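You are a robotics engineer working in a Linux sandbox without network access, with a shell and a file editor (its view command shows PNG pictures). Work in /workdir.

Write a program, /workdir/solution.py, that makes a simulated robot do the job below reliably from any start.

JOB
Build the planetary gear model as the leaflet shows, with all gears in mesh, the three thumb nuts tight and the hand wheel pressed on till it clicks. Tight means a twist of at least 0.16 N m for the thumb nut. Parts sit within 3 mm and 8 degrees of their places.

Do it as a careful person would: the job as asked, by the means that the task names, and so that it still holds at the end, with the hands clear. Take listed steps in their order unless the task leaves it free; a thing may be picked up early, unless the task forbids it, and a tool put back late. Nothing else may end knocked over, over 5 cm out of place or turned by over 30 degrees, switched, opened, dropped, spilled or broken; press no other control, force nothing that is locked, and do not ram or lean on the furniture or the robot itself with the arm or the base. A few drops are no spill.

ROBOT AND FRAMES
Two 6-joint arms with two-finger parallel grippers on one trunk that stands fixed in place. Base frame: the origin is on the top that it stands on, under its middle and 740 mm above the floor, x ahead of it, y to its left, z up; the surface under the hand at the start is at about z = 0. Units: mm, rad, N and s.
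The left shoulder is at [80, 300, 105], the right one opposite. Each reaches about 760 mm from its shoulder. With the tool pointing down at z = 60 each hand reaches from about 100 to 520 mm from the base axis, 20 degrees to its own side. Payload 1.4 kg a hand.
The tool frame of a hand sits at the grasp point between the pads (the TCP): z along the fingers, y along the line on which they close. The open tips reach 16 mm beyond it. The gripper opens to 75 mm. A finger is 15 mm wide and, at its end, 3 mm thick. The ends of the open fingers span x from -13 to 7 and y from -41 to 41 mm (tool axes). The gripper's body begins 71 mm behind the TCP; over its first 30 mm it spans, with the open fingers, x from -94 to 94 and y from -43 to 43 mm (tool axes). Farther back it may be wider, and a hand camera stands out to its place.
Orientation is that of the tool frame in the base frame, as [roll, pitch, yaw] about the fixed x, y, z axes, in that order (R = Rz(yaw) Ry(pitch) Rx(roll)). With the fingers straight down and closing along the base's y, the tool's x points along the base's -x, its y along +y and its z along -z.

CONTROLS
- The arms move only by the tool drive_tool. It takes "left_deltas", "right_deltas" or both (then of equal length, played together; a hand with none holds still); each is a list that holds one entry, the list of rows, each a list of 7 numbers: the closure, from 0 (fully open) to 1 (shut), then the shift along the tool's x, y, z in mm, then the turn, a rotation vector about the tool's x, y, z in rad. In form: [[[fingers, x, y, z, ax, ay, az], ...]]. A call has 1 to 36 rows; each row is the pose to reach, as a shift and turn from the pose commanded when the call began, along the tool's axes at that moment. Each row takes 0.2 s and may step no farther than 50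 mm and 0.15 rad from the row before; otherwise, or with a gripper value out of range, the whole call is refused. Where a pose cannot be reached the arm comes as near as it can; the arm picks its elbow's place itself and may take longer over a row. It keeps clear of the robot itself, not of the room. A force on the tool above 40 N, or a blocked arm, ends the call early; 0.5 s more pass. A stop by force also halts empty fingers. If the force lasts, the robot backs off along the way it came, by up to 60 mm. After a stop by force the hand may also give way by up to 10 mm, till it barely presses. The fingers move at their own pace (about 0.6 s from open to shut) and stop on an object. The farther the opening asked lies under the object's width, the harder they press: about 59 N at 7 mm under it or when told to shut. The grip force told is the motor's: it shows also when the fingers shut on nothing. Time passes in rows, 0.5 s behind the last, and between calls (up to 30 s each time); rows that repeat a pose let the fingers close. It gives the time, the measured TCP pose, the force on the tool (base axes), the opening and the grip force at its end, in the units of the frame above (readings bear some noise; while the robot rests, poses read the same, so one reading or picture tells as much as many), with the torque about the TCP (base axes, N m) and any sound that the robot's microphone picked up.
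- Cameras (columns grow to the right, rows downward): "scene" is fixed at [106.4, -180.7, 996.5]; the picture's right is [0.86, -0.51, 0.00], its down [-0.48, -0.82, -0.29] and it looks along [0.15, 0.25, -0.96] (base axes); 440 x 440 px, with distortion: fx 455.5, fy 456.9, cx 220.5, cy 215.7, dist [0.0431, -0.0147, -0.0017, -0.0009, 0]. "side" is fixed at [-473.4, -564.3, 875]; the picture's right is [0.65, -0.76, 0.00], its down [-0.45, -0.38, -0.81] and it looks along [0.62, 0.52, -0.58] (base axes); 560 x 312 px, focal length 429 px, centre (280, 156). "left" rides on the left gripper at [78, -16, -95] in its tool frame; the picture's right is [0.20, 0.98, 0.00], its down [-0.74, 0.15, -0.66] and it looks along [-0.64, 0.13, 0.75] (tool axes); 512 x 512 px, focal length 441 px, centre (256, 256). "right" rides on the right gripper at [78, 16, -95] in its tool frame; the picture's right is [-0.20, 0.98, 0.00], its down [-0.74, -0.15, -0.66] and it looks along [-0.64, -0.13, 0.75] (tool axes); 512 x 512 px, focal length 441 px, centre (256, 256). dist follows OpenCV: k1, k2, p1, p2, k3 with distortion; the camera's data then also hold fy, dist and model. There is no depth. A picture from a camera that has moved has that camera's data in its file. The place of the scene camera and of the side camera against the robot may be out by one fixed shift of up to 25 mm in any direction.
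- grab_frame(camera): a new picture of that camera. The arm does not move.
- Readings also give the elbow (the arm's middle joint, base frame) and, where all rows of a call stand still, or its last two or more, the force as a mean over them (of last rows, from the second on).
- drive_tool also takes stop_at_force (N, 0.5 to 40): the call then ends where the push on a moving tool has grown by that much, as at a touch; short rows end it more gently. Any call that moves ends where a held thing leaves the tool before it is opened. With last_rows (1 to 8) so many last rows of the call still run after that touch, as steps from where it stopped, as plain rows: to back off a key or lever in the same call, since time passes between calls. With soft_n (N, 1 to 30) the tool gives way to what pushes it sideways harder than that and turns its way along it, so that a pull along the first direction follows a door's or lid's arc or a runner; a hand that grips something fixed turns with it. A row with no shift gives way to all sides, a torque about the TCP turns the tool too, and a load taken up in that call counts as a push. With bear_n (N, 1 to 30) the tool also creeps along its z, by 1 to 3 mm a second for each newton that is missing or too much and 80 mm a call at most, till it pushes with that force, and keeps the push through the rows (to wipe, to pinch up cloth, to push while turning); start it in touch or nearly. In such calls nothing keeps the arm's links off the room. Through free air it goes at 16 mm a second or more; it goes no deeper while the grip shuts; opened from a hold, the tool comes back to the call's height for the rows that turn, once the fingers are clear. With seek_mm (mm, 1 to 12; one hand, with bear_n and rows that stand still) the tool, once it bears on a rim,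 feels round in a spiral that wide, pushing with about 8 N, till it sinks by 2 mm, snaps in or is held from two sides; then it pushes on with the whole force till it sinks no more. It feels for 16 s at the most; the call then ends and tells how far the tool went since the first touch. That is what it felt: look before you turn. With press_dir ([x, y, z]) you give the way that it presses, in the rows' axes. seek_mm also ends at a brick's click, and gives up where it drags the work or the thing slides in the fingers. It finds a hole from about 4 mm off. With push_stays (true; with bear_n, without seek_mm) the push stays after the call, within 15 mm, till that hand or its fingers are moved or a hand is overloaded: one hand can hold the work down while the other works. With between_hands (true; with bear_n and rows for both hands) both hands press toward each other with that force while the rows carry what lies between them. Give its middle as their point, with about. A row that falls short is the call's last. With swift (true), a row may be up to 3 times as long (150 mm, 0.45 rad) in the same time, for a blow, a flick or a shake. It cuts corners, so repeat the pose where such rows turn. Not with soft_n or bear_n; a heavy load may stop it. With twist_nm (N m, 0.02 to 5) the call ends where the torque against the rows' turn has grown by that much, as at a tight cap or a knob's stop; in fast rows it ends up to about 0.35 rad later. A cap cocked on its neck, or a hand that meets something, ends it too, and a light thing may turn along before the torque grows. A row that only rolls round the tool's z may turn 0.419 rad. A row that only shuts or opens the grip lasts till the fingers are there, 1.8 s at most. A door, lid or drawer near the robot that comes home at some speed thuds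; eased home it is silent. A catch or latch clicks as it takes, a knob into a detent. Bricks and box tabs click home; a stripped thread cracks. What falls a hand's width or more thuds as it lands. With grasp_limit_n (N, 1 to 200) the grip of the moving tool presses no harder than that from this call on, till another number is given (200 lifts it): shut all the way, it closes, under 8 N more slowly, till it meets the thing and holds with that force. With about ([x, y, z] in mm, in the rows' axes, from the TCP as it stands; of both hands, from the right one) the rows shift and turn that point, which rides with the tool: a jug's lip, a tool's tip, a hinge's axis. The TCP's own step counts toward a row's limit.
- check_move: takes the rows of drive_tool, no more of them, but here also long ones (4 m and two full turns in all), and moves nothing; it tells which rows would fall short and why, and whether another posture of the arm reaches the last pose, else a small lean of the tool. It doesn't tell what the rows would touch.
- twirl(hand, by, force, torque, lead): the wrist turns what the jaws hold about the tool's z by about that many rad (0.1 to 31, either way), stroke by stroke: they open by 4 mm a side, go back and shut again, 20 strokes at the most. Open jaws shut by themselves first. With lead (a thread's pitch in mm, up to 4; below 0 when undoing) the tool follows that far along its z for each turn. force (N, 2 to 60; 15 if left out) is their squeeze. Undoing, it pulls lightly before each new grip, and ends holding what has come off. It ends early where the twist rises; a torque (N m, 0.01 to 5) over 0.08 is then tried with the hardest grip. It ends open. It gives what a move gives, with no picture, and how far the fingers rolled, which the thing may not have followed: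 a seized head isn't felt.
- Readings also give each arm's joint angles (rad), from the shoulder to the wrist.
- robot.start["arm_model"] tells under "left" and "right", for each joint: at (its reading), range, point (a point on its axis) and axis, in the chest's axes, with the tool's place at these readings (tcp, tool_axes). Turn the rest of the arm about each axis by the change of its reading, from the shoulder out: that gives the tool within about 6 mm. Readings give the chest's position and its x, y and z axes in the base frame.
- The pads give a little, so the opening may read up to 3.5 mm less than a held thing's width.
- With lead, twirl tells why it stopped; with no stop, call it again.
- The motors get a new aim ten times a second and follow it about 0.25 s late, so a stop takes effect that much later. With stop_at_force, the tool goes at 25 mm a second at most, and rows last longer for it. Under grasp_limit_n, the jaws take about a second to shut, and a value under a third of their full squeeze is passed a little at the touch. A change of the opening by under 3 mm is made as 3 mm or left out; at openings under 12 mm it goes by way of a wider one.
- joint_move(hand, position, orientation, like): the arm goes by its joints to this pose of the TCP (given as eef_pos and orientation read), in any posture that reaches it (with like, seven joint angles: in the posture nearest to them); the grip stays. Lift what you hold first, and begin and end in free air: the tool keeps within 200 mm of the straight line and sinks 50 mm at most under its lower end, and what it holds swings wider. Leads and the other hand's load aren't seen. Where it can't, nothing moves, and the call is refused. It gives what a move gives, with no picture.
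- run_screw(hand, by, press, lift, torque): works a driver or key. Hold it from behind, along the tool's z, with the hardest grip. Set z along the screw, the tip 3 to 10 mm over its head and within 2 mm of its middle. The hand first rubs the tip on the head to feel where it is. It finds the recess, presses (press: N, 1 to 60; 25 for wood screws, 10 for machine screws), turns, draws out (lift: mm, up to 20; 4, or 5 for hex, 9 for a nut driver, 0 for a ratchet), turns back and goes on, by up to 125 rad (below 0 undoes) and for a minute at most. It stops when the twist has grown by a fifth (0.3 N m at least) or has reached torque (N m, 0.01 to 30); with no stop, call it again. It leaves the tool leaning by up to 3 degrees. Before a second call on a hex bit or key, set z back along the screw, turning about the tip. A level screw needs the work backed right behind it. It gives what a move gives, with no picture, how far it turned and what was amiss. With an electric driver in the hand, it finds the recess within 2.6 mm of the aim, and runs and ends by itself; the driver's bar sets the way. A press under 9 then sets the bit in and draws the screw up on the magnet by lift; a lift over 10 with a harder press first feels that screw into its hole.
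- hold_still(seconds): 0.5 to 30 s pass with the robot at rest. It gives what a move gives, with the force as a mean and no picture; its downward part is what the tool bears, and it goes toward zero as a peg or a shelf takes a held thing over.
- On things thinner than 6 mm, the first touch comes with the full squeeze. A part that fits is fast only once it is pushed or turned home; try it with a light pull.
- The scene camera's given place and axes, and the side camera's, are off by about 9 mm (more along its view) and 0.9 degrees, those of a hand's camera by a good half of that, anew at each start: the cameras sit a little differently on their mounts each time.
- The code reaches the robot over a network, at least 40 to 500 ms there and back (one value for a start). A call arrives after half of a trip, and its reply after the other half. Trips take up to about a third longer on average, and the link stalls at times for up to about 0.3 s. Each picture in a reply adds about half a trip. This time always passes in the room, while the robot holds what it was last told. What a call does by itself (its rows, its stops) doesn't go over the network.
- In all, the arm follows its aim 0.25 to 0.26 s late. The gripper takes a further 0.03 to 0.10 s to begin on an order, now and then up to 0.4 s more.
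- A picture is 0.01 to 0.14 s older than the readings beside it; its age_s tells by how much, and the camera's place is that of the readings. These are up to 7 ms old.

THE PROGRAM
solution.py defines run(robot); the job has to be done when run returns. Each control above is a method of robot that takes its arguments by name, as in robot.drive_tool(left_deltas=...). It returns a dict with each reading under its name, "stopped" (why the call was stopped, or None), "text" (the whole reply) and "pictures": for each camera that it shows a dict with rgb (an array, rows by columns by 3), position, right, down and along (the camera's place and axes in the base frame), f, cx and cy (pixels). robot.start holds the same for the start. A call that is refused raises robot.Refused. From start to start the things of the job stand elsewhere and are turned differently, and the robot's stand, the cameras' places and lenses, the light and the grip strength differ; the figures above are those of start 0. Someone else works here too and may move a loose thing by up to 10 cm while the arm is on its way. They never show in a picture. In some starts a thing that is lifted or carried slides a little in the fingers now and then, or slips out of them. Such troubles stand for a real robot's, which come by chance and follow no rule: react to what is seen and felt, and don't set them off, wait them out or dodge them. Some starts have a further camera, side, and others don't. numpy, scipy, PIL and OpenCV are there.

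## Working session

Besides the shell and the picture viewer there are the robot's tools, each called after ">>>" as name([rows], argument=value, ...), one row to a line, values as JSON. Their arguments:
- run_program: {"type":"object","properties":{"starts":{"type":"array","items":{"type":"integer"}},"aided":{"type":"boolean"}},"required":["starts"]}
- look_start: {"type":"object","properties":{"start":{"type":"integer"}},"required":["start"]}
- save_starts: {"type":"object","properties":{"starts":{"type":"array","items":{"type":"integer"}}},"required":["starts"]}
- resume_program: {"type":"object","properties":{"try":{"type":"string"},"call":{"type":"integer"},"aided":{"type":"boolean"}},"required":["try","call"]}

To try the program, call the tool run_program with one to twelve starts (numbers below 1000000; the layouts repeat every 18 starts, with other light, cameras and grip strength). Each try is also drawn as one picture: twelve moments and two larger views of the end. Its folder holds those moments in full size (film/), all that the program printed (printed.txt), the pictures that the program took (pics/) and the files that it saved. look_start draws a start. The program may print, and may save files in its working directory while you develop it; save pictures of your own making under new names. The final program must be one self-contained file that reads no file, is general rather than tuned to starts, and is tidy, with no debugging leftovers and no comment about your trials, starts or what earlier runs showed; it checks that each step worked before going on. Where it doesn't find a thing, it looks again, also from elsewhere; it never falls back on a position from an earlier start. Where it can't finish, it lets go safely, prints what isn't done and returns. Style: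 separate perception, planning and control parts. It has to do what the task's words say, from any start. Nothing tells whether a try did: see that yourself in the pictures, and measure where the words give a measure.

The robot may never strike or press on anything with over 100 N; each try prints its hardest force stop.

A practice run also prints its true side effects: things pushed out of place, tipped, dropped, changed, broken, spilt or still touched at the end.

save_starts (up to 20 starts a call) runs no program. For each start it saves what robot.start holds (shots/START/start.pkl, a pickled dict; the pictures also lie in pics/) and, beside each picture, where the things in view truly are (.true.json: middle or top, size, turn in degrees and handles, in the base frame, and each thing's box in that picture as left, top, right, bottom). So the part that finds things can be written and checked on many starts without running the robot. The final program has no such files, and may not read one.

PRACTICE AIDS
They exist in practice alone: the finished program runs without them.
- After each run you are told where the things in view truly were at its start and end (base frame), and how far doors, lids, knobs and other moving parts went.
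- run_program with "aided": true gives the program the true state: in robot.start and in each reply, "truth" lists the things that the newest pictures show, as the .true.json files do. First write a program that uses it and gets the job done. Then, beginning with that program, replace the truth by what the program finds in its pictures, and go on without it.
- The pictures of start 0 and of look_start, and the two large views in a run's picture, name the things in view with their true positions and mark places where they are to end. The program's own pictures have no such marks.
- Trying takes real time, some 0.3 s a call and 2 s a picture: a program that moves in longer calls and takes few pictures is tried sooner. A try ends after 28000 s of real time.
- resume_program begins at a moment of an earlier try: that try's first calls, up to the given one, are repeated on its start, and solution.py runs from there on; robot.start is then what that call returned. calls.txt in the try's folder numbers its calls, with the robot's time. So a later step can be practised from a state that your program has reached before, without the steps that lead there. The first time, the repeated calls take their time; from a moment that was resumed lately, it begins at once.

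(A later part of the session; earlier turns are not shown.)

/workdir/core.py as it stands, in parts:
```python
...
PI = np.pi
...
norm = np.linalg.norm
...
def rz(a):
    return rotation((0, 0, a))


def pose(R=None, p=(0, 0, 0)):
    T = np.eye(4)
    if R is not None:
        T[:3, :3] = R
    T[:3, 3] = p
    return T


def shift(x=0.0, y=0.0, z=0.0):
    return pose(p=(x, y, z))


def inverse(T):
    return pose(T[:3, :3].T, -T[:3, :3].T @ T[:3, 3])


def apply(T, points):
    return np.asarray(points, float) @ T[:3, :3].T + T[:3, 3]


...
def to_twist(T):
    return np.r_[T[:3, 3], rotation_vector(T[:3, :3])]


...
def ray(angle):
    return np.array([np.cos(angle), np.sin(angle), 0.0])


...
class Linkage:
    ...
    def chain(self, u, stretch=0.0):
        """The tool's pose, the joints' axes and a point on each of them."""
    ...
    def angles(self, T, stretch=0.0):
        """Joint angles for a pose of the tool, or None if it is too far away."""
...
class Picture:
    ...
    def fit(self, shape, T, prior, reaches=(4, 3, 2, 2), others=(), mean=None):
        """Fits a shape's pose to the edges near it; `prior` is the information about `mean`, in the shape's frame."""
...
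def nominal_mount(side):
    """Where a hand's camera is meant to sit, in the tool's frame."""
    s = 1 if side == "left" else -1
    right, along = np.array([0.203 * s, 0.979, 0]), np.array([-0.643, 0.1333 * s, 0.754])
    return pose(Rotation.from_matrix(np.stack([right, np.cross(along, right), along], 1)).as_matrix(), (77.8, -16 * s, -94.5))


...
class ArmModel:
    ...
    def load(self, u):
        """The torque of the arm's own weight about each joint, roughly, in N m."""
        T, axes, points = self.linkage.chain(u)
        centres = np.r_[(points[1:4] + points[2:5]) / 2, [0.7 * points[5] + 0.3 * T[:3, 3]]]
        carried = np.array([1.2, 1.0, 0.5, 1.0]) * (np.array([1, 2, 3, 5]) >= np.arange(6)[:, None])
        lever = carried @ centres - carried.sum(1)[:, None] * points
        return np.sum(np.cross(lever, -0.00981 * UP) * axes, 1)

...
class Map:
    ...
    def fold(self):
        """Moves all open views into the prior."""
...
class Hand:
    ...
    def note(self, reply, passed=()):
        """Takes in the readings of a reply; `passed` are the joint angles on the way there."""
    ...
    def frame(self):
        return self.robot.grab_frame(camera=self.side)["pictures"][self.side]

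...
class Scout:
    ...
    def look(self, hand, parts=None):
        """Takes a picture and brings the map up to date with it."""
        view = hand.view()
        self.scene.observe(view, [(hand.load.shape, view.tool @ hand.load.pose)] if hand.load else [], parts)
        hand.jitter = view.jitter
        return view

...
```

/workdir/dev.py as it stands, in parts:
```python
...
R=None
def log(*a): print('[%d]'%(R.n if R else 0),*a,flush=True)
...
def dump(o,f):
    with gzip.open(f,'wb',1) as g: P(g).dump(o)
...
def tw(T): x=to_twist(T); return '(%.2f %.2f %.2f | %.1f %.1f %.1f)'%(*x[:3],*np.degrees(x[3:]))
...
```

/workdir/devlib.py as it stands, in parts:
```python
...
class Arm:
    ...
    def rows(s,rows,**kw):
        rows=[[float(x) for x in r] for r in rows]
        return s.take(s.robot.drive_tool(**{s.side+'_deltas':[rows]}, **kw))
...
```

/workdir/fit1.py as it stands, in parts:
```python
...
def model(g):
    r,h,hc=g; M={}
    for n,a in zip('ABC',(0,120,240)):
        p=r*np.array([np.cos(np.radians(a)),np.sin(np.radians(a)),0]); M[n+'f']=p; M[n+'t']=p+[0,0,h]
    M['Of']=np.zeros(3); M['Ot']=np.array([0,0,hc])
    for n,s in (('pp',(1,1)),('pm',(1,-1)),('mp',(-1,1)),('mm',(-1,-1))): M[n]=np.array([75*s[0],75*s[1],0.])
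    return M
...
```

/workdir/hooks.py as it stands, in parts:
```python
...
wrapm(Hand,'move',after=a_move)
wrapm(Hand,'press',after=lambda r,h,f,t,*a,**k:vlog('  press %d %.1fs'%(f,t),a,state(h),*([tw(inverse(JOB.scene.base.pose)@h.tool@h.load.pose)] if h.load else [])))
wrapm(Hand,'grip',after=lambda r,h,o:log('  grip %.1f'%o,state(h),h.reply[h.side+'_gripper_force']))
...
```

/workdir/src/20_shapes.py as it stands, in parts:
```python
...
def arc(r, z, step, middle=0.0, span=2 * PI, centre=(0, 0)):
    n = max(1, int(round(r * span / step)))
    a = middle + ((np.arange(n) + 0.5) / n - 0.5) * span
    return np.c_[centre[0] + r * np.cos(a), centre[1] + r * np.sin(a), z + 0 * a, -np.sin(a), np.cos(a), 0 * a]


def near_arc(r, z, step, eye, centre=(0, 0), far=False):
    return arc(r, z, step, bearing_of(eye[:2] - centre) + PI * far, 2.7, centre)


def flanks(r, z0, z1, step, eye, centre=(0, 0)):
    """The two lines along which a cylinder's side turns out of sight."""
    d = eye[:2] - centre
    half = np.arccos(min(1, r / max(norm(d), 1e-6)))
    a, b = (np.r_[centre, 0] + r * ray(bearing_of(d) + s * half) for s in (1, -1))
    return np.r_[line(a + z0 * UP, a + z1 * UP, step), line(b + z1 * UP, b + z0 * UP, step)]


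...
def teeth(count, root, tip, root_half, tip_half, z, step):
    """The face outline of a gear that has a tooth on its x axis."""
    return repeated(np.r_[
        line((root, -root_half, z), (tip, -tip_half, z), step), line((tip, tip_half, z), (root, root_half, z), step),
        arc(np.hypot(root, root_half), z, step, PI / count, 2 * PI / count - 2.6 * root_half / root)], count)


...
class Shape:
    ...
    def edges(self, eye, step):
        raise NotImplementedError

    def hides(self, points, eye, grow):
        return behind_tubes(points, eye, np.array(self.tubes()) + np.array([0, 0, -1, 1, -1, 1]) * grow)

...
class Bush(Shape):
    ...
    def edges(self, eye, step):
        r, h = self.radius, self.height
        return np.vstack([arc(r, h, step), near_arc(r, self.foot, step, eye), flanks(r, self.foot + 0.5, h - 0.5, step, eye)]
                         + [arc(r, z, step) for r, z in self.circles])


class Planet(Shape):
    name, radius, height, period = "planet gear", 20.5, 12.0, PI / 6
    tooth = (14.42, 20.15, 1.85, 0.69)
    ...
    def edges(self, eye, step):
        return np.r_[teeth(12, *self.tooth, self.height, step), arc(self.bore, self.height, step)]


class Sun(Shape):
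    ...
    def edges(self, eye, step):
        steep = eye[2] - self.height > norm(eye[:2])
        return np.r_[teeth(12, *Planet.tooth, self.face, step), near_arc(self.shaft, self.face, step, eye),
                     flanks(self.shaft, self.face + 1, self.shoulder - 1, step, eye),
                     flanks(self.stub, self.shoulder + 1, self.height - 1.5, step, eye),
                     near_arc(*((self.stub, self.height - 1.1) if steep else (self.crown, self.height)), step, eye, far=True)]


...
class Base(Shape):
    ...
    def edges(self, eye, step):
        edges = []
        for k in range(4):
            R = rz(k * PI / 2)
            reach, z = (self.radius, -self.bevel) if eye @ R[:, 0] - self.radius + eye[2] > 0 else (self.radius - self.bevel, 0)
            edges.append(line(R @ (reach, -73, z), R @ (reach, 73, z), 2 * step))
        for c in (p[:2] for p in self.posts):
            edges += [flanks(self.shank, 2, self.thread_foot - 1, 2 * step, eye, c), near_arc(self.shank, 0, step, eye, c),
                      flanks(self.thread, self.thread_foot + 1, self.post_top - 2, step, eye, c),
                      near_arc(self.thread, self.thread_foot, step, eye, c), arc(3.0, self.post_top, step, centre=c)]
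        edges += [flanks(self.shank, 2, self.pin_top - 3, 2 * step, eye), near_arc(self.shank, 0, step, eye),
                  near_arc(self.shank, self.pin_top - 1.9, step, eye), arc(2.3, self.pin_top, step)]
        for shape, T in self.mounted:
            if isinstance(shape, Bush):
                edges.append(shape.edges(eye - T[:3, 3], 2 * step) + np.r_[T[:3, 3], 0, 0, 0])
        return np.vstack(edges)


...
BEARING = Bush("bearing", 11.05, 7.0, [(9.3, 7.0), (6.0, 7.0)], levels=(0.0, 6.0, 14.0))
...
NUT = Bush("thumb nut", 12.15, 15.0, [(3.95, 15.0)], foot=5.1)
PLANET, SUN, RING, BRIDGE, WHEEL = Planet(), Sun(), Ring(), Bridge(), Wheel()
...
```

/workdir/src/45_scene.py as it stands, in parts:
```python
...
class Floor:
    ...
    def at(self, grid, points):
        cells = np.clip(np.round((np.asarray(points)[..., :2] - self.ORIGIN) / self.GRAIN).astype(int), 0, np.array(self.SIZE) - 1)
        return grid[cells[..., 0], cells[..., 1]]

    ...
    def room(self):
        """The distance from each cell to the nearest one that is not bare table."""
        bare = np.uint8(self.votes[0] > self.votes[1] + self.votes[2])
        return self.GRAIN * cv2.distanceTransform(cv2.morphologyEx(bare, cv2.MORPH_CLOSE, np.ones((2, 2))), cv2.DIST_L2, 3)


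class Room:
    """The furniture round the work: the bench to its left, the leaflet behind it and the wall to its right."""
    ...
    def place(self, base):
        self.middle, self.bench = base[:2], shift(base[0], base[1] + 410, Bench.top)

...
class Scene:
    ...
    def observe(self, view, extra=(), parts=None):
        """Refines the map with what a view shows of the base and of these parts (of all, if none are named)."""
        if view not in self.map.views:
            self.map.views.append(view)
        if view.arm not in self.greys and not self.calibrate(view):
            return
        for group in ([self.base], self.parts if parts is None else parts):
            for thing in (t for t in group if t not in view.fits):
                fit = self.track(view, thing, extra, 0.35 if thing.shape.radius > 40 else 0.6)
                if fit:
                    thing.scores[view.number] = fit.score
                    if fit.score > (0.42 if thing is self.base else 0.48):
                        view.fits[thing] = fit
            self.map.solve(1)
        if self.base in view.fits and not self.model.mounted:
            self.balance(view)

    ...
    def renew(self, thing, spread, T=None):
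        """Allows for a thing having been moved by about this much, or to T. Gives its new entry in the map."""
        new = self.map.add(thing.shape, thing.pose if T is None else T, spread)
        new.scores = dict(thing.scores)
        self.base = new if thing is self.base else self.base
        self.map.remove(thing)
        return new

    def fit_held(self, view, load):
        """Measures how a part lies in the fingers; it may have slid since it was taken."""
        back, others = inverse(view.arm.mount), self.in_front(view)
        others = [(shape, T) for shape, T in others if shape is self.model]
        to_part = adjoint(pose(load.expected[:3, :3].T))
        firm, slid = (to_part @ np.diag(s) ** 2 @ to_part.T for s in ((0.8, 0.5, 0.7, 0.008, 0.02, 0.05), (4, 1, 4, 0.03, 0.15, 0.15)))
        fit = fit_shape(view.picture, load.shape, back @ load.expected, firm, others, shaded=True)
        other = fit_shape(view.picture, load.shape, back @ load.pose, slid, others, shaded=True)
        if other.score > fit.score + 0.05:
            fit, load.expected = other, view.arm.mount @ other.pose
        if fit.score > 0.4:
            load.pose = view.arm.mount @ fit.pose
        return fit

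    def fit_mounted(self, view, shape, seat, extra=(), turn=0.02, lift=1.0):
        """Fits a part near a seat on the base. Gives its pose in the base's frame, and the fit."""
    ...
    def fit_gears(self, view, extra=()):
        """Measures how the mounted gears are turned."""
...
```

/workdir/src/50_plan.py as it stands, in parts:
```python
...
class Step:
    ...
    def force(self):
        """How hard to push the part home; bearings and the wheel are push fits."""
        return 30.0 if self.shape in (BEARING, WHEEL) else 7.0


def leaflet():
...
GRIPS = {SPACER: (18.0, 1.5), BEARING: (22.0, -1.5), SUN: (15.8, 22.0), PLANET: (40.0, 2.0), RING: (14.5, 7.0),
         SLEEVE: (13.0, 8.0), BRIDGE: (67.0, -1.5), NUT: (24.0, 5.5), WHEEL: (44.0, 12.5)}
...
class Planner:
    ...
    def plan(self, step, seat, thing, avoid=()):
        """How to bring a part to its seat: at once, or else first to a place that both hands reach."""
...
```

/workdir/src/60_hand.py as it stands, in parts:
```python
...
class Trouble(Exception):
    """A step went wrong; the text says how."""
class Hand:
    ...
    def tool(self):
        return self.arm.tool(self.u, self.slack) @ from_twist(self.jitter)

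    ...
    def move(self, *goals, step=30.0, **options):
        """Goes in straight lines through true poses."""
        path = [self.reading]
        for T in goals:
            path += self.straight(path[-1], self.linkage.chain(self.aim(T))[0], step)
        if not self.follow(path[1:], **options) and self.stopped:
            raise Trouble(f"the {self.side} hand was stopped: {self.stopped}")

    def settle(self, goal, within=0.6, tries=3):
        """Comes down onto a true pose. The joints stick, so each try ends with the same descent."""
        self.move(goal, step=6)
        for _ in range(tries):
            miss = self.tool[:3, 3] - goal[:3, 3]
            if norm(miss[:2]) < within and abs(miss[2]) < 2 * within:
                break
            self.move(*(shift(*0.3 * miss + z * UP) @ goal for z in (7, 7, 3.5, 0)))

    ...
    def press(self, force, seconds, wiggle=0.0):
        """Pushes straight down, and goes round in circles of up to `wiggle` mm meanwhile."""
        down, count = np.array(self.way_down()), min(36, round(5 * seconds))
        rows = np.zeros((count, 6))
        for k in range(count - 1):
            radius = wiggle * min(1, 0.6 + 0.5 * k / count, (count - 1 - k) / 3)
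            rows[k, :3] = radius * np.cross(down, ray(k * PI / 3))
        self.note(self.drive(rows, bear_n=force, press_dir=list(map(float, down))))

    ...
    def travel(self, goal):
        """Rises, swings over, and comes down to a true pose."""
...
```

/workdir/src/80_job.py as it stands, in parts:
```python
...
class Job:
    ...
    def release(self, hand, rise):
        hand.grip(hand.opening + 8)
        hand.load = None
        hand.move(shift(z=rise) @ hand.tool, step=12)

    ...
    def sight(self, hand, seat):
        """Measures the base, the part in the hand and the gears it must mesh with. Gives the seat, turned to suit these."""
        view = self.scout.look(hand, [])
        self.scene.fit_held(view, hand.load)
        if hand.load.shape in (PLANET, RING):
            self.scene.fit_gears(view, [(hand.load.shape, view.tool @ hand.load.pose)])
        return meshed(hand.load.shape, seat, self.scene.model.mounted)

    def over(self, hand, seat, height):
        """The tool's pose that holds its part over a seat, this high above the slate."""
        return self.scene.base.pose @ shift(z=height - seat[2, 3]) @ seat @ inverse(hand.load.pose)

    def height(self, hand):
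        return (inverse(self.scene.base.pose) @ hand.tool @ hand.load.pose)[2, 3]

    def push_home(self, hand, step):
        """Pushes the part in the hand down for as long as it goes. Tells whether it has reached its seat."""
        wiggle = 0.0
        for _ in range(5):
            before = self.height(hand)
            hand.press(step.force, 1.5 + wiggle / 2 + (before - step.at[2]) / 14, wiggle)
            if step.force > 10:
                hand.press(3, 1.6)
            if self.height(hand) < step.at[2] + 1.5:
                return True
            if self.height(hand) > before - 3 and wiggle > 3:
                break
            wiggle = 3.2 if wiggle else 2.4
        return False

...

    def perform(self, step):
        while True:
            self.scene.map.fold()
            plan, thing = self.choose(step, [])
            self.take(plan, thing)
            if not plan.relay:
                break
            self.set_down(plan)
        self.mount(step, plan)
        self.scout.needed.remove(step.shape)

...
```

```bash
cd /workdir; python3 - <<'E'
def sub(f,a,b,n=1):
    s=open(f).read(); assert a in s,(f,a); open(f,'w').write(s.replace(a,b,n))
sub('src/20_shapes.py','''    def hides(self, points, eye, grow):''','''    def steady_edges(self, eye, step):
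        """The edges that stay where they are when the part turns on its seat."""
        return self.edges(eye, step)

    def hides(self, points, eye, grow):''')
sub('src/20_shapes.py','''        return np.r_[teeth(12, *self.tooth, self.height, step), arc(self.bore, self.height, step)]
''','''        return np.r_[teeth(12, *self.tooth, self.height, step), self.steady_edges(eye, step)]

    def steady_edges(self, eye, step):
        return arc(self.bore, self.height, step)
''')
sub('src/20_shapes.py','''        steep = eye[2] - self.height > norm(eye[:2])
        return np.r_[teeth(12, *Planet.tooth, self.face, step), near_arc(self.shaft, self.face, step, eye),
''','''        return np.r_[teeth(12, *Planet.tooth, self.face, step), self.steady_edges(eye, step)]

    def steady_edges(self, eye, step):
        steep = eye[2] - self.height > norm(eye[:2])
        return np.r_[near_arc(self.shaft, self.face, step, eye),
''')
sub('src/20_shapes.py','''        r, h = self.radius, self.height
        return np.r_[arc(r, h, step), near_arc(r, 0, step, eye), flanks(r, 1, h - 1, step, eye),
                     teeth(36, *self.tooth, h, step)]
''','''        r, h = self.radius, self.height
        return np.r_[arc(r, h, step), near_arc(r, 0, step, eye), flanks(r, 1, h - 1, step, eye),
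                     teeth(36, *self.tooth, h, step)]

    def steady_edges(self, eye, step):
        return np.zeros((0, 6))
''')
sub('src/20_shapes.py','''            if isinstance(shape, Bush):
                edges.append(shape.edges(eye - T[:3, 3], 2 * step) + np.r_[T[:3, 3], 0, 0, 0])
''','''            own = shape.steady_edges(apply(inverse(T), eye), step * (1 if shape is SUN else 2))
            edges.append(np.c_[apply(T, own[:, :3]), own[:, 3:] @ T[:3, :3].T])
''')
sub('src/45_scene.py','0.35 if thing.shape.radius > 40 else 0.6','0.2 if thing is self.base else 0.35 if thing.shape.radius > 40 else 0.6')
sub('src/45_scene.py','(0.42 if thing is self.base else 0.48)','(0.35 if thing is self.base else 0.48)')
sub('src/45_scene.py','''        if fit.score > 0.4:
            load.pose''','''        if fit.score > 0.28:
            load.pose''')
sub('src/60_hand.py','''        self.move(goal, step=6)
        for _ in range(tries):''','''        if norm(self.tool[:3, 3] - goal[:3, 3]) > 3:
            self.move(goal, step=6)
        for _ in range(tries):''')
sub('src/60_hand.py','''            radius = wiggle * min(1, 0.6 + 0.5 * k / count, (count - 1 - k) / 3)
            rows[k, :3] = radius * np.cross(down, ray(k * PI / 3))''','''            radius = wiggle * min(0.55 + 0.5 * k / count, (count - 1 - k) / 4)
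            rows[k, :3] = radius * np.cross(down, ray(k * PI / 4))''')
s=open('src/80_job.py').read()
a=s.index('    def push_home'); b=s.index('    def perform')
s=s[:a]+'''    def align(self, hand, step, seat):
        """Brings the part in the hand just over its pin, until a picture shows it there."""
        for k in range(5):
            within = step.within * (1 + k / 8)
            hand.settle(self.over(hand, seat, step.entry + 3), 0.8 * within)
            seat = self.sight(hand, seat)
            miss = to_twist(inverse(self.scene.base.pose @ seat) @ hand.tool @ hand.load.pose)
            if norm(miss[:2]) < within and abs(miss[5]) * step.shape.radius * bool(step.shape.period) < 1.5 * within:
                break
        return seat

    def push_home(self, hand, step):
        """Pushes the part in the hand down for as long as it goes. Tells whether it has reached its seat."""
        stuck = False
        for _ in range(5):
            before = self.height(hand)
            if stuck:
                hand.press(4, 6, wiggle=4.2)
            hand.press(step.force, 1.5 + (self.height(hand) - step.at[2]) / 14)
            if step.force > 10:
                hand.press(3, 1.6)
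            if self.height(hand) < step.at[2] + 1.5:
                return True
            if step.shape is RING or stuck and self.height(hand) > before - 3:
                break
            stuck = step.force < 10 or self.height(hand) > before - 7
        return False

    def mount(self, step, plan):
        hand, scene = plan.hand, self.scene
        seat = inverse(scene.base.pose) @ plan.goal
        hand.travel(self.over(hand, seat, 65))
        scene.renew(scene.base, (1, 1, 5, 0.05, 0.05, 0.01))
        seat = self.sight(hand, seat)
        hand.move(self.over(hand, seat, 59), self.over(hand, seat, step.entry + 9), step=8)
        for _ in range(6):
            seat = self.align(hand, step, seat)
            if self.push_home(hand, step):
                break
            hand.move(*(self.over(hand, seat, step.entry + z) for z in (16, 16, 12, 9)), step=8)
        else:
            raise Trouble(f"the {step.name} does not go on")
        self.release(hand, 58 - step.at[2] - GRIPS[step.shape][1] + 8)
        scene.model.mounted.append((step.shape, seat))
        view = self.scout.look(hand, [])
        scene.fit_mounted(view, step.shape, seat, turn=0.1)
        scene.fit_gears(view)

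'''+s[b:]
open('src/80_job.py','w').write(s)
sub('src/50_plan.py','''        return 30.0 if self.shape in (BEARING, WHEEL) else 7.0
''','''        return 30.0 if self.shape in (BEARING, WHEEL) else 4.0 if self.shape is RING else 7.0

    @property
    def within(self):
        """How well the part has to be centred for it to go on."""
        return 0.45 if self.shape in (PLANET, RING, BRIDGE) else 0.7
''')
sub('hooks.py',"'  press %d %.1fs'%(f,t),a","'  press %d %.1fs'%(f,t),k")
E
python3 build.py
cat > exp.py <<'E'
from dev import *
def run(job):
    sc=job.scene
    if not hasattr(sc,'room'):
        sc.room=Room(); sc.room.place(sc.base.position); sc.room.bench=pose(rz(-.02),(339,443,117)); sc.room.doubt=3
        for h in job.hands: h.room=sc.room
    job.steps=leaflet()[len(job.scene.model.mounted):]
    while job.steps[0].shape is not NUT:
        job.perform(job.steps[0]); job.steps.pop(0)
    job.scene.map.fold(); dump(job,'state_%d.gz'%job.hands[0].robot.n)
E
echo /workdir/runs/019_start5/state_380.gz > resume.txt
```

```text
(no output)
```

>>> resume_program(try="019_start5", call=380)

```text
start 5: the program ran to its end; ended at 718 s after 191 calls; force stops 0; side effects: gear ring is still touched; picture: runs/023_start5/film.png
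truly, at the start (base frame, mm): slate gear base middle [324.0, 37.0, 38.0], turned -90.0 degrees; gear spacer middle [280.0, -105.0, 10.0], turned -90.0 degrees; gear spacer middle [280.0, -165.0, 10.0], turned -90.0 degrees; gear spacer middle [280.0, -225.0, 10.0], turned -90.0 degrees; gear spacer middle [280.0, -285.0, 10.0], turned -90.0 degrees; planet bearing middle [338.0, -105.0, 18.0], turned -90.0 degrees; planet gear middle [292.0, 393.0, 12.0], turned -90.0 degrees; pillar sleeve middle [396.0, -105.0, 15.0], turned -90.0 degrees; planet bearing middle [338.0, -165.0, 18.0], turned -90.0 degrees; planet gear middle [292.0, 321.0, 12.0], turned -90.0 degrees; pillar sleeve middle [396.0, -165.0, 15.0], turned -90.0 degrees; planet bearing middle [338.0, -225.0, 18.0], turned -90.0 degrees; planet gear middle [292.0, 249.0, 12.0], turned -90.0 degrees; pillar sleeve middle [396.0, -225.0, 15.0], turned -90.0 degrees; sun gear middle [151.0, 302.0, 23.0], turned 6.0 degrees; ring gear middle [420.0, 343.0, 16.0], turned -90.0 degrees
truly, at the end (base frame, mm): slate gear base middle [324.0, 37.0, 38.0], turned -90.0 degrees; gear spacer middle [306.0, 6.0, 29.0], turned -166.0 degrees; gear spacer middle [360.0, 37.0, 29.0], turned -62.0 degrees; planet bearing middle [306.0, 6.0, 36.0], turned -46.0 degrees; planet gear middle [305.0, 5.0, 42.0], turned 8.0 degrees; pillar sleeve middle [396.0, -105.0, 15.0], turned -90.0 degrees; planet bearing middle [306.0, 69.0, 36.0], turned -61.0 degrees; planet gear middle [306.0, 68.0, 39.0], turned -167.0 degrees; pillar sleeve middle [396.0, -165.0, 15.0], turned -90.0 degrees; planet gear middle [360.0, 38.0, 39.0], turned -110.0 degrees; pillar sleeve middle [396.0, -225.0, 15.0], turned -90.0 degrees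; sun gear middle [324.0, 37.0, 56.0], turned 35.0 degrees; ring gear middle [321.0, 40.0, 63.0], turned -151.0 degrees; gear bridge middle [425.0, 207.0, 23.0], turned -90.0 degrees; thumb nut middle [456.0, -105.0, 13.0], turned -90.0 degrees; thumb nut middle [490.0, -341.0, 8.0], turned -159.0 degrees
[380] resumed /workdir/runs/019_start5/state_380.gz
Traceback (most recent call last):
  File "/workdir/hooks.py", line 35, in run
    with open('log.txt','w') as f, contextlib.redirect_stdout(f): exp.run(JOB)
                                                                  ~~~~~~~^^^^^
  File "/workdir/exp.py", line 9, in run
    job.perform(job.steps[0]); job.steps.pop(0)
    ~~~~~~~~~~~^^^^^^^^^^^^^^
  File "/workdir/dev.py", line 42, in g
    r=f(*a,**k)
  File "/workdir/core.py", line 1857, in perform
    self.mount(step, plan)
    ~~~~~~~~~~^^^^^^^^^^^^
  File "/workdir/core.py", line 1842, in mount
    raise Trouble(f"the {step.name} does not go on")
core.Trouble: the ring gear does not go on
```

```bash
cd /workdir; cat runs/023_start5/log.txt | grep -v "  move\|mounted planet\|mounted sun" | cut -c1-140
```

```text
[380] ===== planet gear on post 3 t=0
[380] take left planet (307,385,6.4 t0|1.24/5) cost 3.7  tilt 0.00
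[382] look left jit (-0.15 0.09 -0.20 | -0.0 -0.0 0.1) ring:0.71 plan:0.73
[384] look left jit (-0.07 0.07 -0.05 | 0.0 0.0 0.0) ring:0.68 plan:0.74
[385]   grip 50.0 F[-0.6 -1.2 -0.7] T[-0.02 -0.01  0.06] w50.0 0.0
[387]   grip 30.0 F[ 0.6 -0.5  1.8] T[-0.04 -0.06  0.01] w38.8 52.2
[391] look left jit (0.11 -0.04 -0.82 | -0.0 -0.0 0.0) base:0.53
[391]  held 0.42 seen 0.90 (0.65 -0.72 0.75 | 0.5 0.9 -0.0) part in base (-19.04 -30.05 68.16 | -0.3 1.2 99.9)
[397] look left jit (-0.24 0.35 0.24 | -0.0 -0.0 -0.1) base:0.55
[397]  held 0.36 seen 0.77 (0.94 -0.92 0.75 | 0.5 0.2 0.8) part in base (-18.01 -28.57 21.02 | 0.2 -0.8 101.4)
[402] look left jit (-0.90 -0.17 0.38 | -0.0 -0.1 -0.1) base:0.54
[402]  held 0.36 seen 0.79 (0.98 -0.97 0.72 | 0.4 0.2 0.7) part in base (-17.82 -29.45 22.76 | -0.1 -0.1 100.7)
[406] look left jit (-0.86 0.02 0.25 | -0.0 -0.1 -0.1) base:0.54
[406]  held 0.35 seen 0.77 (0.82 -0.94 0.83 | 0.6 0.4 0.5) part in base (-18.61 -30.22 22.48 | 0.1 0.3 100.7)
[408] look left jit (-0.40 -0.04 0.14 | -0.0 -0.1 -0.1) base:0.52
[408]  held 0.38 seen 0.78 (1.19 -1.09 0.50 | 0.1 -0.1 0.9) part in base (-18.82 -30.86 23.39 | 0.1 -0.4 101.3)
[410] look left jit (0.00 0.11 0.10 | -0.0 -0.0 -0.0) base:0.52
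[410]  held 0.38 seen 0.77 (1.17 -1.13 0.56 | 0.2 -0.0 0.7) part in base (-18.66 -30.99 23.36 | -0.3 -0.3 101.2)
[411]   press 7 2.6s {} F[-0.6  1.   6. ] T[ 0.05 -0.09  0.05] w38.8 (-18.55 -31.65 14.03 | -0.6 -0.3 101.1)
[412]   press 4 6.0s {'wiggle': 4.2} F[0.9 0.4 6.4] T[ 0.03 -0.11  0.02] w38.8 (-18.86 -32.10 14.14 | -0.5 0.3 100.9)
[413]   press 7 1.9s {} F[0.6 0.4 6.8] T[ 0.03 -0.1   0.02] w38.8 (-19.06 -32.04 13.98 | -0.5 0.3 100.9)
[418] look left jit (-0.31 -0.01 0.30 | -0.0 0.0 -0.0) base:0.53
[418]  held 0.36 seen 0.78 (1.05 -0.99 0.62 | 0.5 0.3 0.7) part in base (-18.59 -30.36 22.50 | 0.0 0.4 100.8)
[422] look left jit (-0.25 0.19 0.47 | -0.0 0.0 -0.1) base:0.54
[422]  held 0.36 seen 0.76 (0.76 -0.82 0.63 | 1.0 0.7 1.0) part in base (-19.51 -29.62 20.40 | 0.3 0.6 102.4)
[427] look left jit (0.63 0.10 0.27 | -0.0 0.1 -0.0) base:0.54
[427]  held 0.40 seen 0.76 (1.09 -1.04 0.59 | 0.3 0.2 0.7) part in base (-19.47 -30.13 22.82 | 0.1 -1.0 101.3)
[431] look left jit (0.47 0.27 -0.29 | -0.0 -0.0 0.0) base:0.52
[431]  held 0.37 seen 0.78 (0.89 -0.93 0.63 | 0.7 0.6 0.2) part in base (-18.80 -29.88 23.19 | -0.1 0.5 101.4)
[435] look left jit (-0.08 0.04 0.19 | -0.0 0.0 -0.0) base:0.54
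[435]  held 0.35 seen 0.78 (0.73 -0.94 1.06 | 0.4 0.2 0.7) part in base (-18.39 -30.35 22.23 | 0.4 -0.6 102.5)
[436]   press 7 2.5s {} F[ 0.2 -0.4  6.7] T[ 0.03 -0.02 -0.01] w38.8 (-17.22 -31.69 7.89 | -0.0 -0.4 102.6)
[437]   grip 46.8 F[-0.7  0.2  0.5] T[ 0.   -0.01  0.02] w46.7 0.0
[439] look left jit (-0.22 0.08 0.38 | -0.0 -0.0 -0.0) base:0.57
[439] ===== ring gear t=536
[439] take left ring ge(435,333,5.5 t0|1.80/9) cost 2.0  tilt 0.20
[441] look left jit (-0.38 0.30 -0.48 | -0.1 -0.0 -0.0) brid:0.67 ring:0.70
[443] look left jit (0.26 0.23 -0.16 | -0.0 0.0 -0.0) ring:0.71
[444]   grip 24.5 F[-1.1 -0.4 -0.5] T[ 0.01 -0.05  0.02] w25.1 0.0
[447]   grip 4.5 F[-2.7 -0.4  0.9] T[0.   0.01 0.  ] w13.7 57.3
[450] look left jit (-0.15 -0.16 -0.16 | -0.0 0.2 -0.0) base:0.49
[450]  held 0.64 seen 0.31 (-0.37 0.15 0.32 | 0.0 0.2 -0.0) part in base (-0.14 0.15 66.12 | 0.7 0.4 -60.0)
[456] look left jit (0.49 0.38 0.01 | 0.0 -0.0 0.1) base:0.57
[456]  held 0.69 seen 0.32 (-0.74 0.16 0.65 | 0.1 0.3 -0.1) part in base (-0.72 1.95 23.05 | -0.4 -0.2 -61.5)
[459] look left jit (0.31 0.20 -0.03 | -0.0 -0.0 0.0) base:0.57
[459]  held 0.68 seen 0.32 (-0.79 0.15 0.69 | 0.1 0.3 -0.0) part in base (-1.01 1.37 22.92 | 0.1 0.4 -60.9)
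[461] look left jit (0.10 -0.08 0.18 | 0.0 -0.0 0.0) base:0.58
[461]  held 0.69 seen 0.32 (-0.78 0.15 0.67 | 0.1 0.3 -0.0) part in base (-0.58 0.77 22.58 | -0.1 0.1 -60.9)
[464] look left jit (-0.08 -0.02 0.16 | 0.0 -0.0 0.0) base:0.57
[464]  held 0.69 seen 0.32 (-0.78 0.17 0.66 | 0.1 0.3 -0.0) part in base (-0.59 0.73 23.52 | 0.3 -0.1 -61.0)
[466] look left jit (0.02 0.12 0.08 | 0.0 -0.0 0.0) base:0.58
[466]  held 0.69 seen 0.32 (-0.77 0.16 0.65 | 0.1 0.3 -0.0) part in base (-1.12 1.38 23.62 | 0.3 -0.1 -61.0)
[467]   press 4 3.2s {} F[ 0.7  1.  -0.1] T[ 0.02  0.02 -0.02] w13.7 (0.25 0.41 6.90 | 0.2 -0.6 -61.1)
[473] look left jit (-0.39 -0.58 0.62 | 0.2 -0.0 0.1) base:0.56
[473]  held 0.69 seen 0.32 (-0.88 0.18 0.76 | 0.1 0.3 -0.0) part in base (-2.20 0.99 20.98 | -0.2 0.3 -61.1)
[477] look left jit (-0.18 -0.37 0.20 | 0.1 -0.1 0.1) base:0.57
[477]  held 0.70 seen 0.32 (-0.85 0.19 0.71 | 0.1 0.3 0.0) part in base (-0.70 1.30 23.36 | 0.0 -0.0 -61.4)
[481] look left jit (-0.19 -0.38 0.24 | 0.1 -0.1 0.1) base:0.58
[481]  held 0.69 seen 0.32 (-0.82 0.18 0.68 | 0.0 0.2 0.0) part in base (-0.45 1.07 22.41 | 0.0 -0.0 -61.4)
[485] look left jit (0.05 -0.04 0.41 | 0.1 -0.0 0.0) base:0.57
[485]  held 0.69 seen 0.32 (-0.87 0.17 0.73 | 0.0 0.3 0.0) part in base (-0.60 1.25 23.25 | 0.0 0.2 -61.1)
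[489] look left jit (-0.12 -0.09 0.16 | 0.1 -0.0 0.0) base:0.56
[489]  held 0.69 seen 0.32 (-0.83 0.18 0.68 | 0.0 0.2 0.0) part in base (0.45 -0.03 23.53 | -0.0 -0.1 -61.6)
[490]   press 4 3.2s {} F[ 0.6 -0.9  0.4] T[ 0.01  0.07 -0.02] w13.7 (0.42 -0.17 2.32 | -0.2 -0.5 -61.9)
[493] look left jit (0.11 0.43 0.38 | 0.1 -0.0 0.0) base:0.58
[493]  held 0.69 seen 0.32 (-0.86 0.18 0.74 | 0.0 0.3 0.0) part in base (-0.47 1.24 22.38 | 0.1 0.1 -61.5)
[497] look left jit (0.36 0.72 0.18 | 0.0 -0.0 0.0) base:0.57
[497]  held 0.69 seen 0.32 (-0.85 0.19 0.71 | 0.0 0.3 0.0) part in base (-1.42 1.20 23.10 | -0.0 -0.0 -61.4)
[500] look left jit (-0.15 -0.09 0.23 | 0.1 -0.0 0.1) base:0.58
[500]  held 0.69 seen 0.32 (-0.87 0.19 0.74 | 0.1 0.3 0.0) part in base (-1.39 0.63 22.92 | 0.1 0.1 -61.4)
[503] look left jit (-0.39 -0.42 0.37 | 0.1 -0.0 0.1) base:0.57
[503]  held 0.70 seen 0.32 (-0.85 0.21 0.71 | 0.0 0.3 0.0) part in base (-1.09 0.65 23.39 | -0.0 -0.1 -61.6)
[505] look left jit (-0.37 -0.45 0.32 | 0.1 -0.0 0.1) base:0.58
[505]  held 0.69 seen 0.32 (-0.84 0.19 0.72 | 0.0 0.2 0.0) part in base (-1.06 0.80 22.86 | 0.0 -0.0 -61.5)
[506]   press 4 3.1s {} F[-0.6 -0.6 -0.2] T[-0.02  0.01 -0.02] w13.7 (0.31 0.38 2.05 | 0.0 -0.6 -61.5)
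[512] look left jit (0.17 0.31 0.27 | 0.0 -0.0 0.0) base:0.57
[512]  held 0.70 seen 0.32 (-0.86 0.20 0.73 | 0.0 0.3 0.0) part in base (-0.32 1.75 23.56 | 0.1 -0.0 -61.4)
[516] look left jit (0.27 0.46 0.27 | 0.0 -0.0 0.0) base:0.56
[516]  held 0.69 seen 0.32 (-0.84 0.19 0.72 | 0.0 0.2 0.0) part in base (-1.19 0.07 22.90 | -0.0 -0.1 -61.8)
[520] look left jit (-0.31 -0.19 0.16 | 0.1 -0.0 0.1) base:0.57
[520]  held 0.70 seen 0.32 (-0.87 0.18 0.75 | 0.0 0.3 0.0) part in base (-0.10 1.47 23.32 | 0.0 0.2 -61.4)
[524] look left jit (-0.00 0.16 -0.04 | 0.0 -0.0 0.0) base:0.57
[524]  held 0.70 seen 0.32 (-0.85 0.20 0.71 | 0.0 0.3 0.0) part in base (-0.06 1.10 23.65 | 0.0 -0.1 -61.5)
[526] look left jit (0.12 0.38 -0.08 | 0.0 -0.0 -0.0) base:0.58
[526]  held 0.69 seen 0.32 (-0.85 0.18 0.73 | -0.0 0.2 0.0) part in base (-0.86 2.06 22.42 | -0.0 -0.0 -61.5)
[527]   press 4 3.1s {} F[ 0.3 -1.4  0.6] T[-0.01  0.03 -0.03] w13.7 (0.44 0.58 4.84 | -0.3 -0.6 -61.5)
[533] look left jit (0.33 -0.03 0.24 | 0.1 -0.0 -0.0) base:0.57
[533]  held 0.69 seen 0.32 (-0.83 0.17 0.71 | -0.0 0.2 0.0) part in base (-1.46 1.08 22.10 | -0.0 0.0 -61.6)
[537] look left jit (-0.08 -0.31 0.33 | 0.1 -0.0 0.0) base:0.56
[537]  held 0.68 seen 0.32 (-0.88 0.19 0.78 | 0.0 0.3 0.0) part in base (-2.19 2.25 21.59 | 0.2 0.3 -61.9)
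[542] look left jit (0.06 0.29 0.06 | 0.0 -0.0 0.0) base:0.58
[542]  held 0.69 seen 0.32 (-0.85 0.19 0.73 | 0.0 0.3 0.0) part in base (-0.37 1.76 22.35 | 0.0 -0.1 -61.8)
[546] look left jit (-0.30 -0.03 0.18 | 0.0 -0.0 0.1) base:0.58
[546]  held 0.70 seen 0.32 (-0.84 0.18 0.73 | -0.0 0.2 0.0) part in base (-1.18 1.63 22.75 | -0.1 0.1 -61.7)
[548] look left jit (0.01 0.04 0.09 | 0.0 -0.0 0.0) base:0.57
[548]  held 0.69 seen 0.32 (-0.82 0.18 0.71 | 0.0 0.2 0.1) part in base (-0.65 1.35 23.80 | 0.0 -0.0 -61.6)
[549]   press 4 3.2s {} F[-0.2 -0.2  0.1] T[ 0.03  0.05 -0.03] w13.7 (0.39 0.14 3.17 | -0.2 -0.7 -61.6)
[553] look left jit (0.30 0.11 0.07 | 0.0 -0.0 -0.0) base:0.58
[553]  held 0.70 seen 0.32 (-0.84 0.17 0.72 | -0.0 0.2 0.0) part in base (-0.92 1.27 22.51 | -0.0 0.1 -61.7)
[557] look left jit (0.26 0.01 -0.00 | 0.1 -0.0 -0.0) base:0.57
[557]  held 0.69 seen 0.32 (-0.84 0.19 0.73 | 0.0 0.2 0.0) part in base (-0.79 1.06 22.65 | 0.1 0.1 -61.7)
[561] look left jit (-0.03 -0.31 0.13 | 0.1 -0.0 0.0) base:0.57
[561]  held 0.69 seen 0.32 (-0.82 0.18 0.72 | 0.0 0.2 0.0) part in base (-1.41 0.67 22.82 | -0.0 0.0 -61.4)
[565] look left jit (-0.25 -0.09 0.04 | 0.0 -0.0 0.0) base:0.58
[565]  held 0.69 seen 0.32 (-0.84 0.18 0.73 | 0.0 0.2 0.0) part in base (-0.81 1.19 22.59 | 0.1 -0.1 -61.9)
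[569] look left jit (0.11 0.51 0.17 | 0.0 -0.0 -0.0) base:0.59
[569]  held 0.69 seen 0.32 (-0.84 0.18 0.74 | 0.0 0.3 0.0) part in base (0.01 2.17 21.76 | 0.0 0.0 -61.7)
[570]   press 4 3.1s {} F[-0.5 -1.   5.7] T[-0.17 -0.15 -0.03] w13.7 (1.54 -1.23 17.02 | -0.5 -0.6 -61.6)
```

```bash
cd /workdir; cat runs/023_start5/log.txt | grep -v "mounted planet\|mounted sun" | sed -n '/^\[451\]/,/^\[490\]/p' | cut -c1-140 | grep -v look | sed 's/ F \[.*\] part/ part/; s/held.*part in base/  SEEN/'
```

```text
[451]   move [-0.5  1.5  1. ] part [-0.5  1.8 30.2]
[452]   move [ 0.3 -0.2  0.3] part [ 0.4 -0.3 23.5]
[453]   move [0.7 0.4 0.1] part [ 0.9  0.2 23.4]
[454]   move [-1.   0.2 -0.9] part [-0.9  0.1 21.9]
[455]   move [-0.6 -0.2  0.5] part [-0.9 -0.4 23.1]
[456]    SEEN (-0.72 1.95 23.05 | -0.4 -0.2 -61.5)
[457]   move [-0.6 -0.5 -0.4] part [-0.8  0.2 22.6]
[458]   move [ 0.1 -0.   0.5] part [-0.3  0.2 23.1]
[459]    SEEN (-1.01 1.37 22.92 | 0.1 0.4 -60.9)
[460]   move [ 0.5 -0.3 -0. ] part [ 0.2  0.2 23. ]
[461]    SEEN (-0.58 0.77 22.58 | -0.1 0.1 -60.9)
[462]   move [-0.4 -0.1  0.2] part [-0.6  0.1 23. ]
[463]   move [ 0.4 -0.4  0.4] part [ 0.3 -0.3 23.7]
[464]    SEEN (-0.59 0.73 23.52 | 0.3 -0.1 -61.0)
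[465]   move [-0.2 -0.1  0.3] part [-0.3  0.2 23.7]
[466]    SEEN (-1.12 1.38 23.62 | 0.3 -0.1 -61.0)
[467]   press 4 3.2s {} F[ 0.7  1.  -0.1] T[ 0.02  0.02 -0.02] w13.7 (0.25 0.41 6.90 | 0.2 -0.6 -61.1)
[468]   move [-0.5  2.4 -0.5] part [-0.6  2.7 28.4]
[469]   move [ 0.4 -0.4  0.3] part [ 0.3 -0.3 23. ]
[470]   move [-0.9 -0.5 -0.6] part [-0.9 -0.7 22.2]
[471]   move [-1.  -0.6 -0.2] part [-1.3 -0.9 22.5]
[472]   move [-0.3  0.7 -1.2] part [-0.8  0.5 21.5]
[473]    SEEN (-2.20 0.99 20.98 | -0.2 0.3 -61.1)
[474]   move [ 0.2 -0.6  1.5] part [-0.3 -0.2 24.1]
[475]   move [-0.3  0.6  0.5] part [-0.4  0.4 23.9]
[476]   move [-0.1 -0.1  0. ] part [-0.2 -0.  23.3]
[477]    SEEN (-0.70 1.30 23.36 | 0.0 -0.0 -61.4)
[478]   move [ 0.7 -0.1 -0.3] part [ 0.5  0.3 22.9]
[479]   move [-0.2  0.5 -0.2] part [-0.1  0.5 22.7]
[480]   move [ 0.3  0.1 -0.3] part [ 0.3  0.3 22.7]
[481]    SEEN (-0.45 1.07 22.41 | 0.0 -0.0 -61.4)
[482]   move [-0.4 -0.   0.4] part [-0.6  0.3 23.1]
[483]   move [-0.6 -0.6  0.9] part [-0.8 -0.3 23.9]
[484]   move [ 0.1 -0.3  0.3] part [-0.2 -0.2 23.6]
[485]    SEEN (-0.60 1.25 23.25 | 0.0 0.2 -61.1)
[486]   move [ 0.8 -0.  -0.2] part [ 0.6  0.5 22.8]
[487]   move [-1.   1.  -0.7] part [-0.9  1.1 22.2]
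[488]   move [ 1.4 -1.1  0.6] part [ 1.1 -0.9 23.4]
[489]    SEEN (0.45 -0.03 23.53 | -0.0 -0.1 -61.6)
[490]   press 4 3.2s {} F[ 0.6 -0.9  0.4] T[ 0.01  0.07 -0.02] w13.7 (0.42 -0.17 2.32 | -0.2 -0.5 -61.9)
```

```bash
cd /workdir; cat > exp.py <<'E'
from dev import *
import hooks
def run(job):
    hooks.QUIET=True
    h=job.hands[0]; g=h.tool.copy(); R=h.robot
    def rd(r): return pose(Rotation.from_euler('xyz',r['left_orientation']).as_matrix(),r['left_eef_pos'])
    for k in range(3):
        h.move(*(shift(z=z)@g for z in (7,7,3.5,0)))
        a=h.reading.copy(); r=R.grab_frame(camera='left'); p=Picture(r['pictures']['left']).reported@inverse(nominal_mount('left'))
        print(list(r) if k==0 else '', r['pictures']['left'].get('age_s'))
        log('pic',(p-a)[:3,3],tw(inverse(a)@p),'reading with pic',(rd(r)-a)[:3,3] if 'left_eef_pos' in r else None, (h.linkage.angles(p)-h.u)*1e3, (h.linkage.chain(h.u)[0]-a)[:3,3])
        r=R.hold_still(seconds=1); log('hold',(rd(r)-a)[:3,3])
        p=Picture(h.frame()).reported@inverse(nominal_mount('left')); log('pic',(p-a)[:3,3]); h.note(r)
E
echo /workdir/runs/022_start5/state_434.gz > resume.txt
```

```text
(no output)
```

>>> resume_program(try="022_start5", call=434)

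```text
start 5: the program ran to its end; ended at 545 s after 12 calls; force stops 0; side effects: gear ring is still touched; picture: runs/024_start5/film.png
truly, at the start (base frame, mm): slate gear base middle [324.0, 37.0, 38.0], turned -90.0 degrees; gear spacer middle [280.0, -105.0, 10.0], turned -90.0 degrees; gear spacer middle [280.0, -165.0, 10.0], turned -90.0 degrees; gear spacer middle [280.0, -225.0, 10.0], turned -90.0 degrees; gear spacer middle [280.0, -285.0, 10.0], turned -90.0 degrees; planet bearing middle [338.0, -105.0, 18.0], turned -90.0 degrees; planet gear middle [292.0, 393.0, 12.0], turned -90.0 degrees; pillar sleeve middle [396.0, -105.0, 15.0], turned -90.0 degrees; planet bearing middle [338.0, -165.0, 18.0], turned -90.0 degrees; planet gear middle [292.0, 321.0, 12.0], turned -90.0 degrees; pillar sleeve middle [396.0, -165.0, 15.0], turned -90.0 degrees; planet bearing middle [338.0, -225.0, 18.0], turned -90.0 degrees; planet gear middle [292.0, 249.0, 12.0], turned -90.0 degrees; pillar sleeve middle [396.0, -225.0, 15.0], turned -90.0 degrees; sun gear middle [151.0, 302.0, 23.0], turned 6.0 degrees; ring gear middle [420.0, 343.0, 16.0], turned -90.0 degrees
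truly, at the end (base frame, mm): slate gear base middle [324.0, 37.0, 38.0], turned -90.0 degrees; gear spacer middle [306.0, 6.0, 29.0], turned -166.0 degrees; gear spacer middle [360.0, 37.0, 29.0], turned -62.0 degrees; planet bearing middle [306.0, 6.0, 36.0], turned -46.0 degrees; planet gear middle [306.0, 6.0, 39.0], turned 11.0 degrees; pillar sleeve middle [396.0, -105.0, 15.0], turned -90.0 degrees; planet bearing middle [306.0, 69.0, 36.0], turned -61.0 degrees; planet gear middle [305.0, 69.0, 39.0], turned -170.0 degrees; pillar sleeve middle [396.0, -165.0, 15.0], turned -90.0 degrees; planet bearing middle [360.0, 38.0, 36.0], turned -45.0 degrees; planet gear middle [360.0, 38.0, 39.0], turned -111.0 degrees; pillar sleeve middle [396.0, -225.0, 15.0], turned -90.0 degrees; sun gear middle [324.0, 38.0, 56.0], turned 35.0 degrees; ring gear middle [323.0, 41.0, 62.0], turned -151.0 degrees; gear bridge middle [425.0, 207.0, 23.0], turned -90.0 degrees; thumb nut middle [456.0, -105.0, 13.0], turned -90.0 degrees
[434] resumed /workdir/runs/022_start5/state_434.gz
```

```bash
cd /workdir; cat runs/024_start5/log.txt
```

```text
['stopped', 'text', 'taken', 'pictures'] 0.113
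[436] pic [-0.55  0.92 -0.07] (0.95 -0.49 -0.03 | 0.0 0.0 0.0) reading with pic None [ 0.49 -3.9   5.29 -1.31 -0.04 -0.7 ] [ 0. -0. -0.]
[437] hold [-0.1  0.  -0.1]
[438] pic [-0.67  0.94 -0.2 ]
 0.11
[440] pic [-0.45  1.08  0.06] (1.09 -0.40 -0.18 | 0.1 -0.0 -0.0) reading with pic None [ 1.54 -3.67  4.49 -0.08 -1.17 -1.53] [ 0.  0. -0.]
[441] hold [ 0.   0.1 -0.1]
[442] pic [-0.46  1.1  -0.06]
 0.124
[444] pic [-0.91  1.34 -0.11] (1.40 -0.84 -0.03 | 0.0 0.0 -0.0) reading with pic None [ 0.65 -5.36  7.38 -1.32 -0.23 -0.  ] [ 0.  0. -0.]
[445] hold [-0.1  0.1 -0.1]
[446] pic [-0.94  1.47 -0.24]
```

```bash
cd /workdir; cat > d3.py <<'E'
from dev import *
for s in range(0,18,2):
    d=pickle.load(open(f'shots/{s}/start.pkl','rb'))
    out=[]
    for side in('left','right'):
        a=pose(Rotation.from_euler('xyz',d[side+'_orientation']).as_matrix(),d[side+'_eef_pos'])
        out.append(tw(inverse(a)@Picture(d['pictures'][side]).reported@inverse(nominal_mount(side))))
    print(s,*out)
print({k:v for k,v in d['pictures']['left'].items() if k!='rgb'})
E
python3 d3.py; ls runs/004*/ | head -20
```

```text
0 (0.98 -0.08 0.05 | 0.1 0.0 0.1) (-0.61 0.22 -0.12 | 0.0 0.0 0.0)
2 (-0.83 0.09 0.28 | -0.1 -0.0 0.0) (0.99 0.17 -0.17 | -0.1 0.1 -0.0)
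4 (-1.16 -0.10 0.11 | 0.0 -0.1 -0.1) (0.81 -0.14 -0.55 | -0.1 -0.1 -0.0)
6 (0.41 0.89 -0.01 | 0.0 0.1 -0.1) (-0.75 -0.66 -0.38 | 0.1 0.0 -0.1)
8 (-1.02 -0.25 0.24 | 0.0 -0.1 0.0) (0.53 0.05 -0.48 | 0.0 0.0 -0.0)
10 (-0.76 -0.39 0.15 | 0.0 -0.0 -0.1) (0.68 0.61 0.00 | 0.1 0.0 -0.2)
12 (0.79 0.20 0.04 | 0.0 0.0 0.1) (0.03 -0.28 -0.25 | -0.0 0.1 0.0)
14 (-0.09 0.55 -0.21 | -0.0 -0.1 0.0) (-0.01 -0.71 -0.36 | 0.1 -0.1 0.0)
16 (-0.20 0.65 -0.24 | 0.1 0.0 0.1) (0.19 -0.61 -0.43 | 0.1 0.0 -0.1)
{'position': array([320.8, 282.2, 229.2]), 'right': array([-0.21,  0.98, -0.01]), 'down': array([0.74, 0.16, 0.66]), 'along': array([ 0.64,  0.13, -0.75]), 'f': 441.0, 'cx': 256.0, 'cy': 256.0, 'age_s': 0.022}
runs/004_start13/:
calls.txt
film
film.png
pics
printed.txt
snap001_cal.pkl
snap002_cal.pkl
snap003_cal.pkl
snap004_cal.pkl
snap005_cal.pkl
snap006_cal.pkl
snap007_cal.pkl
snap008_cal.pkl
snap009_cal.pkl
snap010_cal.pkl
snap011_cal.pkl
snap012_cal.pkl
snap013_cal.pkl
snap014_cal.pkl
```

```bash
cd /workdir; cat > d3.py <<'E'
from dev import *
for f in sorted(glob.glob('runs/004_start13/snap*'))[:44:2]:
    d=pickle.load(open(f,'rb'))
    if f.endswith('001_cal.pkl'): print({k:type(v) for k,v in d.items()} if isinstance(d,dict) else [type(x) for x in d])
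    break
print({k:(list(v) if isinstance(v,dict) else v) for k,v in d.items()})
E
python3 d3.py | cut -c1-1500
```

```text
{'pic': <class 'dict'>, 'read': <class 'dict'>, 'truth': <class 'list'>, 'tag': <class 'str'>, 'side': <class 'str'>}
{'pic': ['position', 'right', 'down', 'along', 'f', 'cx', 'cy', 'age_s', 'rgb'], 'read': ['stopped', 'text', 'time', 'left_eef_pos', 'left_orientation', 'left_contact_force', 'left_wrist_torque', 'left_grip_width', 'left_gripper_force', 'left_joint angles', 'left_elbow', 'right_eef_pos', 'right_orientation', 'right_contact_force', 'right_wrist_torque', 'right_grip_width', 'right_gripper_force', 'right_joint angles', 'right_elbow', "left joints allow a turn about the tool's z of", 'chest position', 'chest axes'], 'truth': [{'name': 'slate gear base', 'centre': [317.0, 53.0, 38.0], 'size': [150.0, 150.0, 76.0], 'yaw': -91.0, 'tilt': 0, 'foot_top_z': [0.0, 76.0]}, {'name': 'gear spacer', 'centre': [280.0, -105.0, 10.0], 'size': [18.0, 18.0, 8.0], 'yaw': -90.0, 'tilt': 0, 'foot_top_z': [6.0, 14.0]}, {'name': 'gear spacer', 'centre': [280.0, -165.0, 10.0], 'size': [18.0, 18.0, 8.0], 'yaw': -90.0, 'tilt': 0, 'foot_top_z': [6.0, 14.0]}, {'name': 'gear spacer', 'centre': [280.0, -225.0, 10.0], 'size': [18.0, 18.0, 8.0], 'yaw': -90.0, 'tilt': 0, 'foot_top_z': [6.0, 14.0]}, {'name': 'gear spacer', 'centre': [189.0, -355.0, 4.0], 'size': [18.0, 18.0, 8.0], 'yaw': -5.0, 'tilt': 0, 'foot_top_z': [0.0, 8.0]}, {'name': 'planet bearing', 'centre': [338.0, -105.0, 18.0], 'size': [22.0, 22.0, 7.0], 'yaw': -90.0, 'tilt': 0, 'foot_top_z': [14.0, 21.0]}, {'name': 'planet gear', 'centre': [292.0, 393.0, 12.0], 'size': [41.0, 41.0, 12.0], 'yaw': -90.0, 'tilt': 0, 'foot_top_z': [6.0, 18.0]}, {'name'
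```

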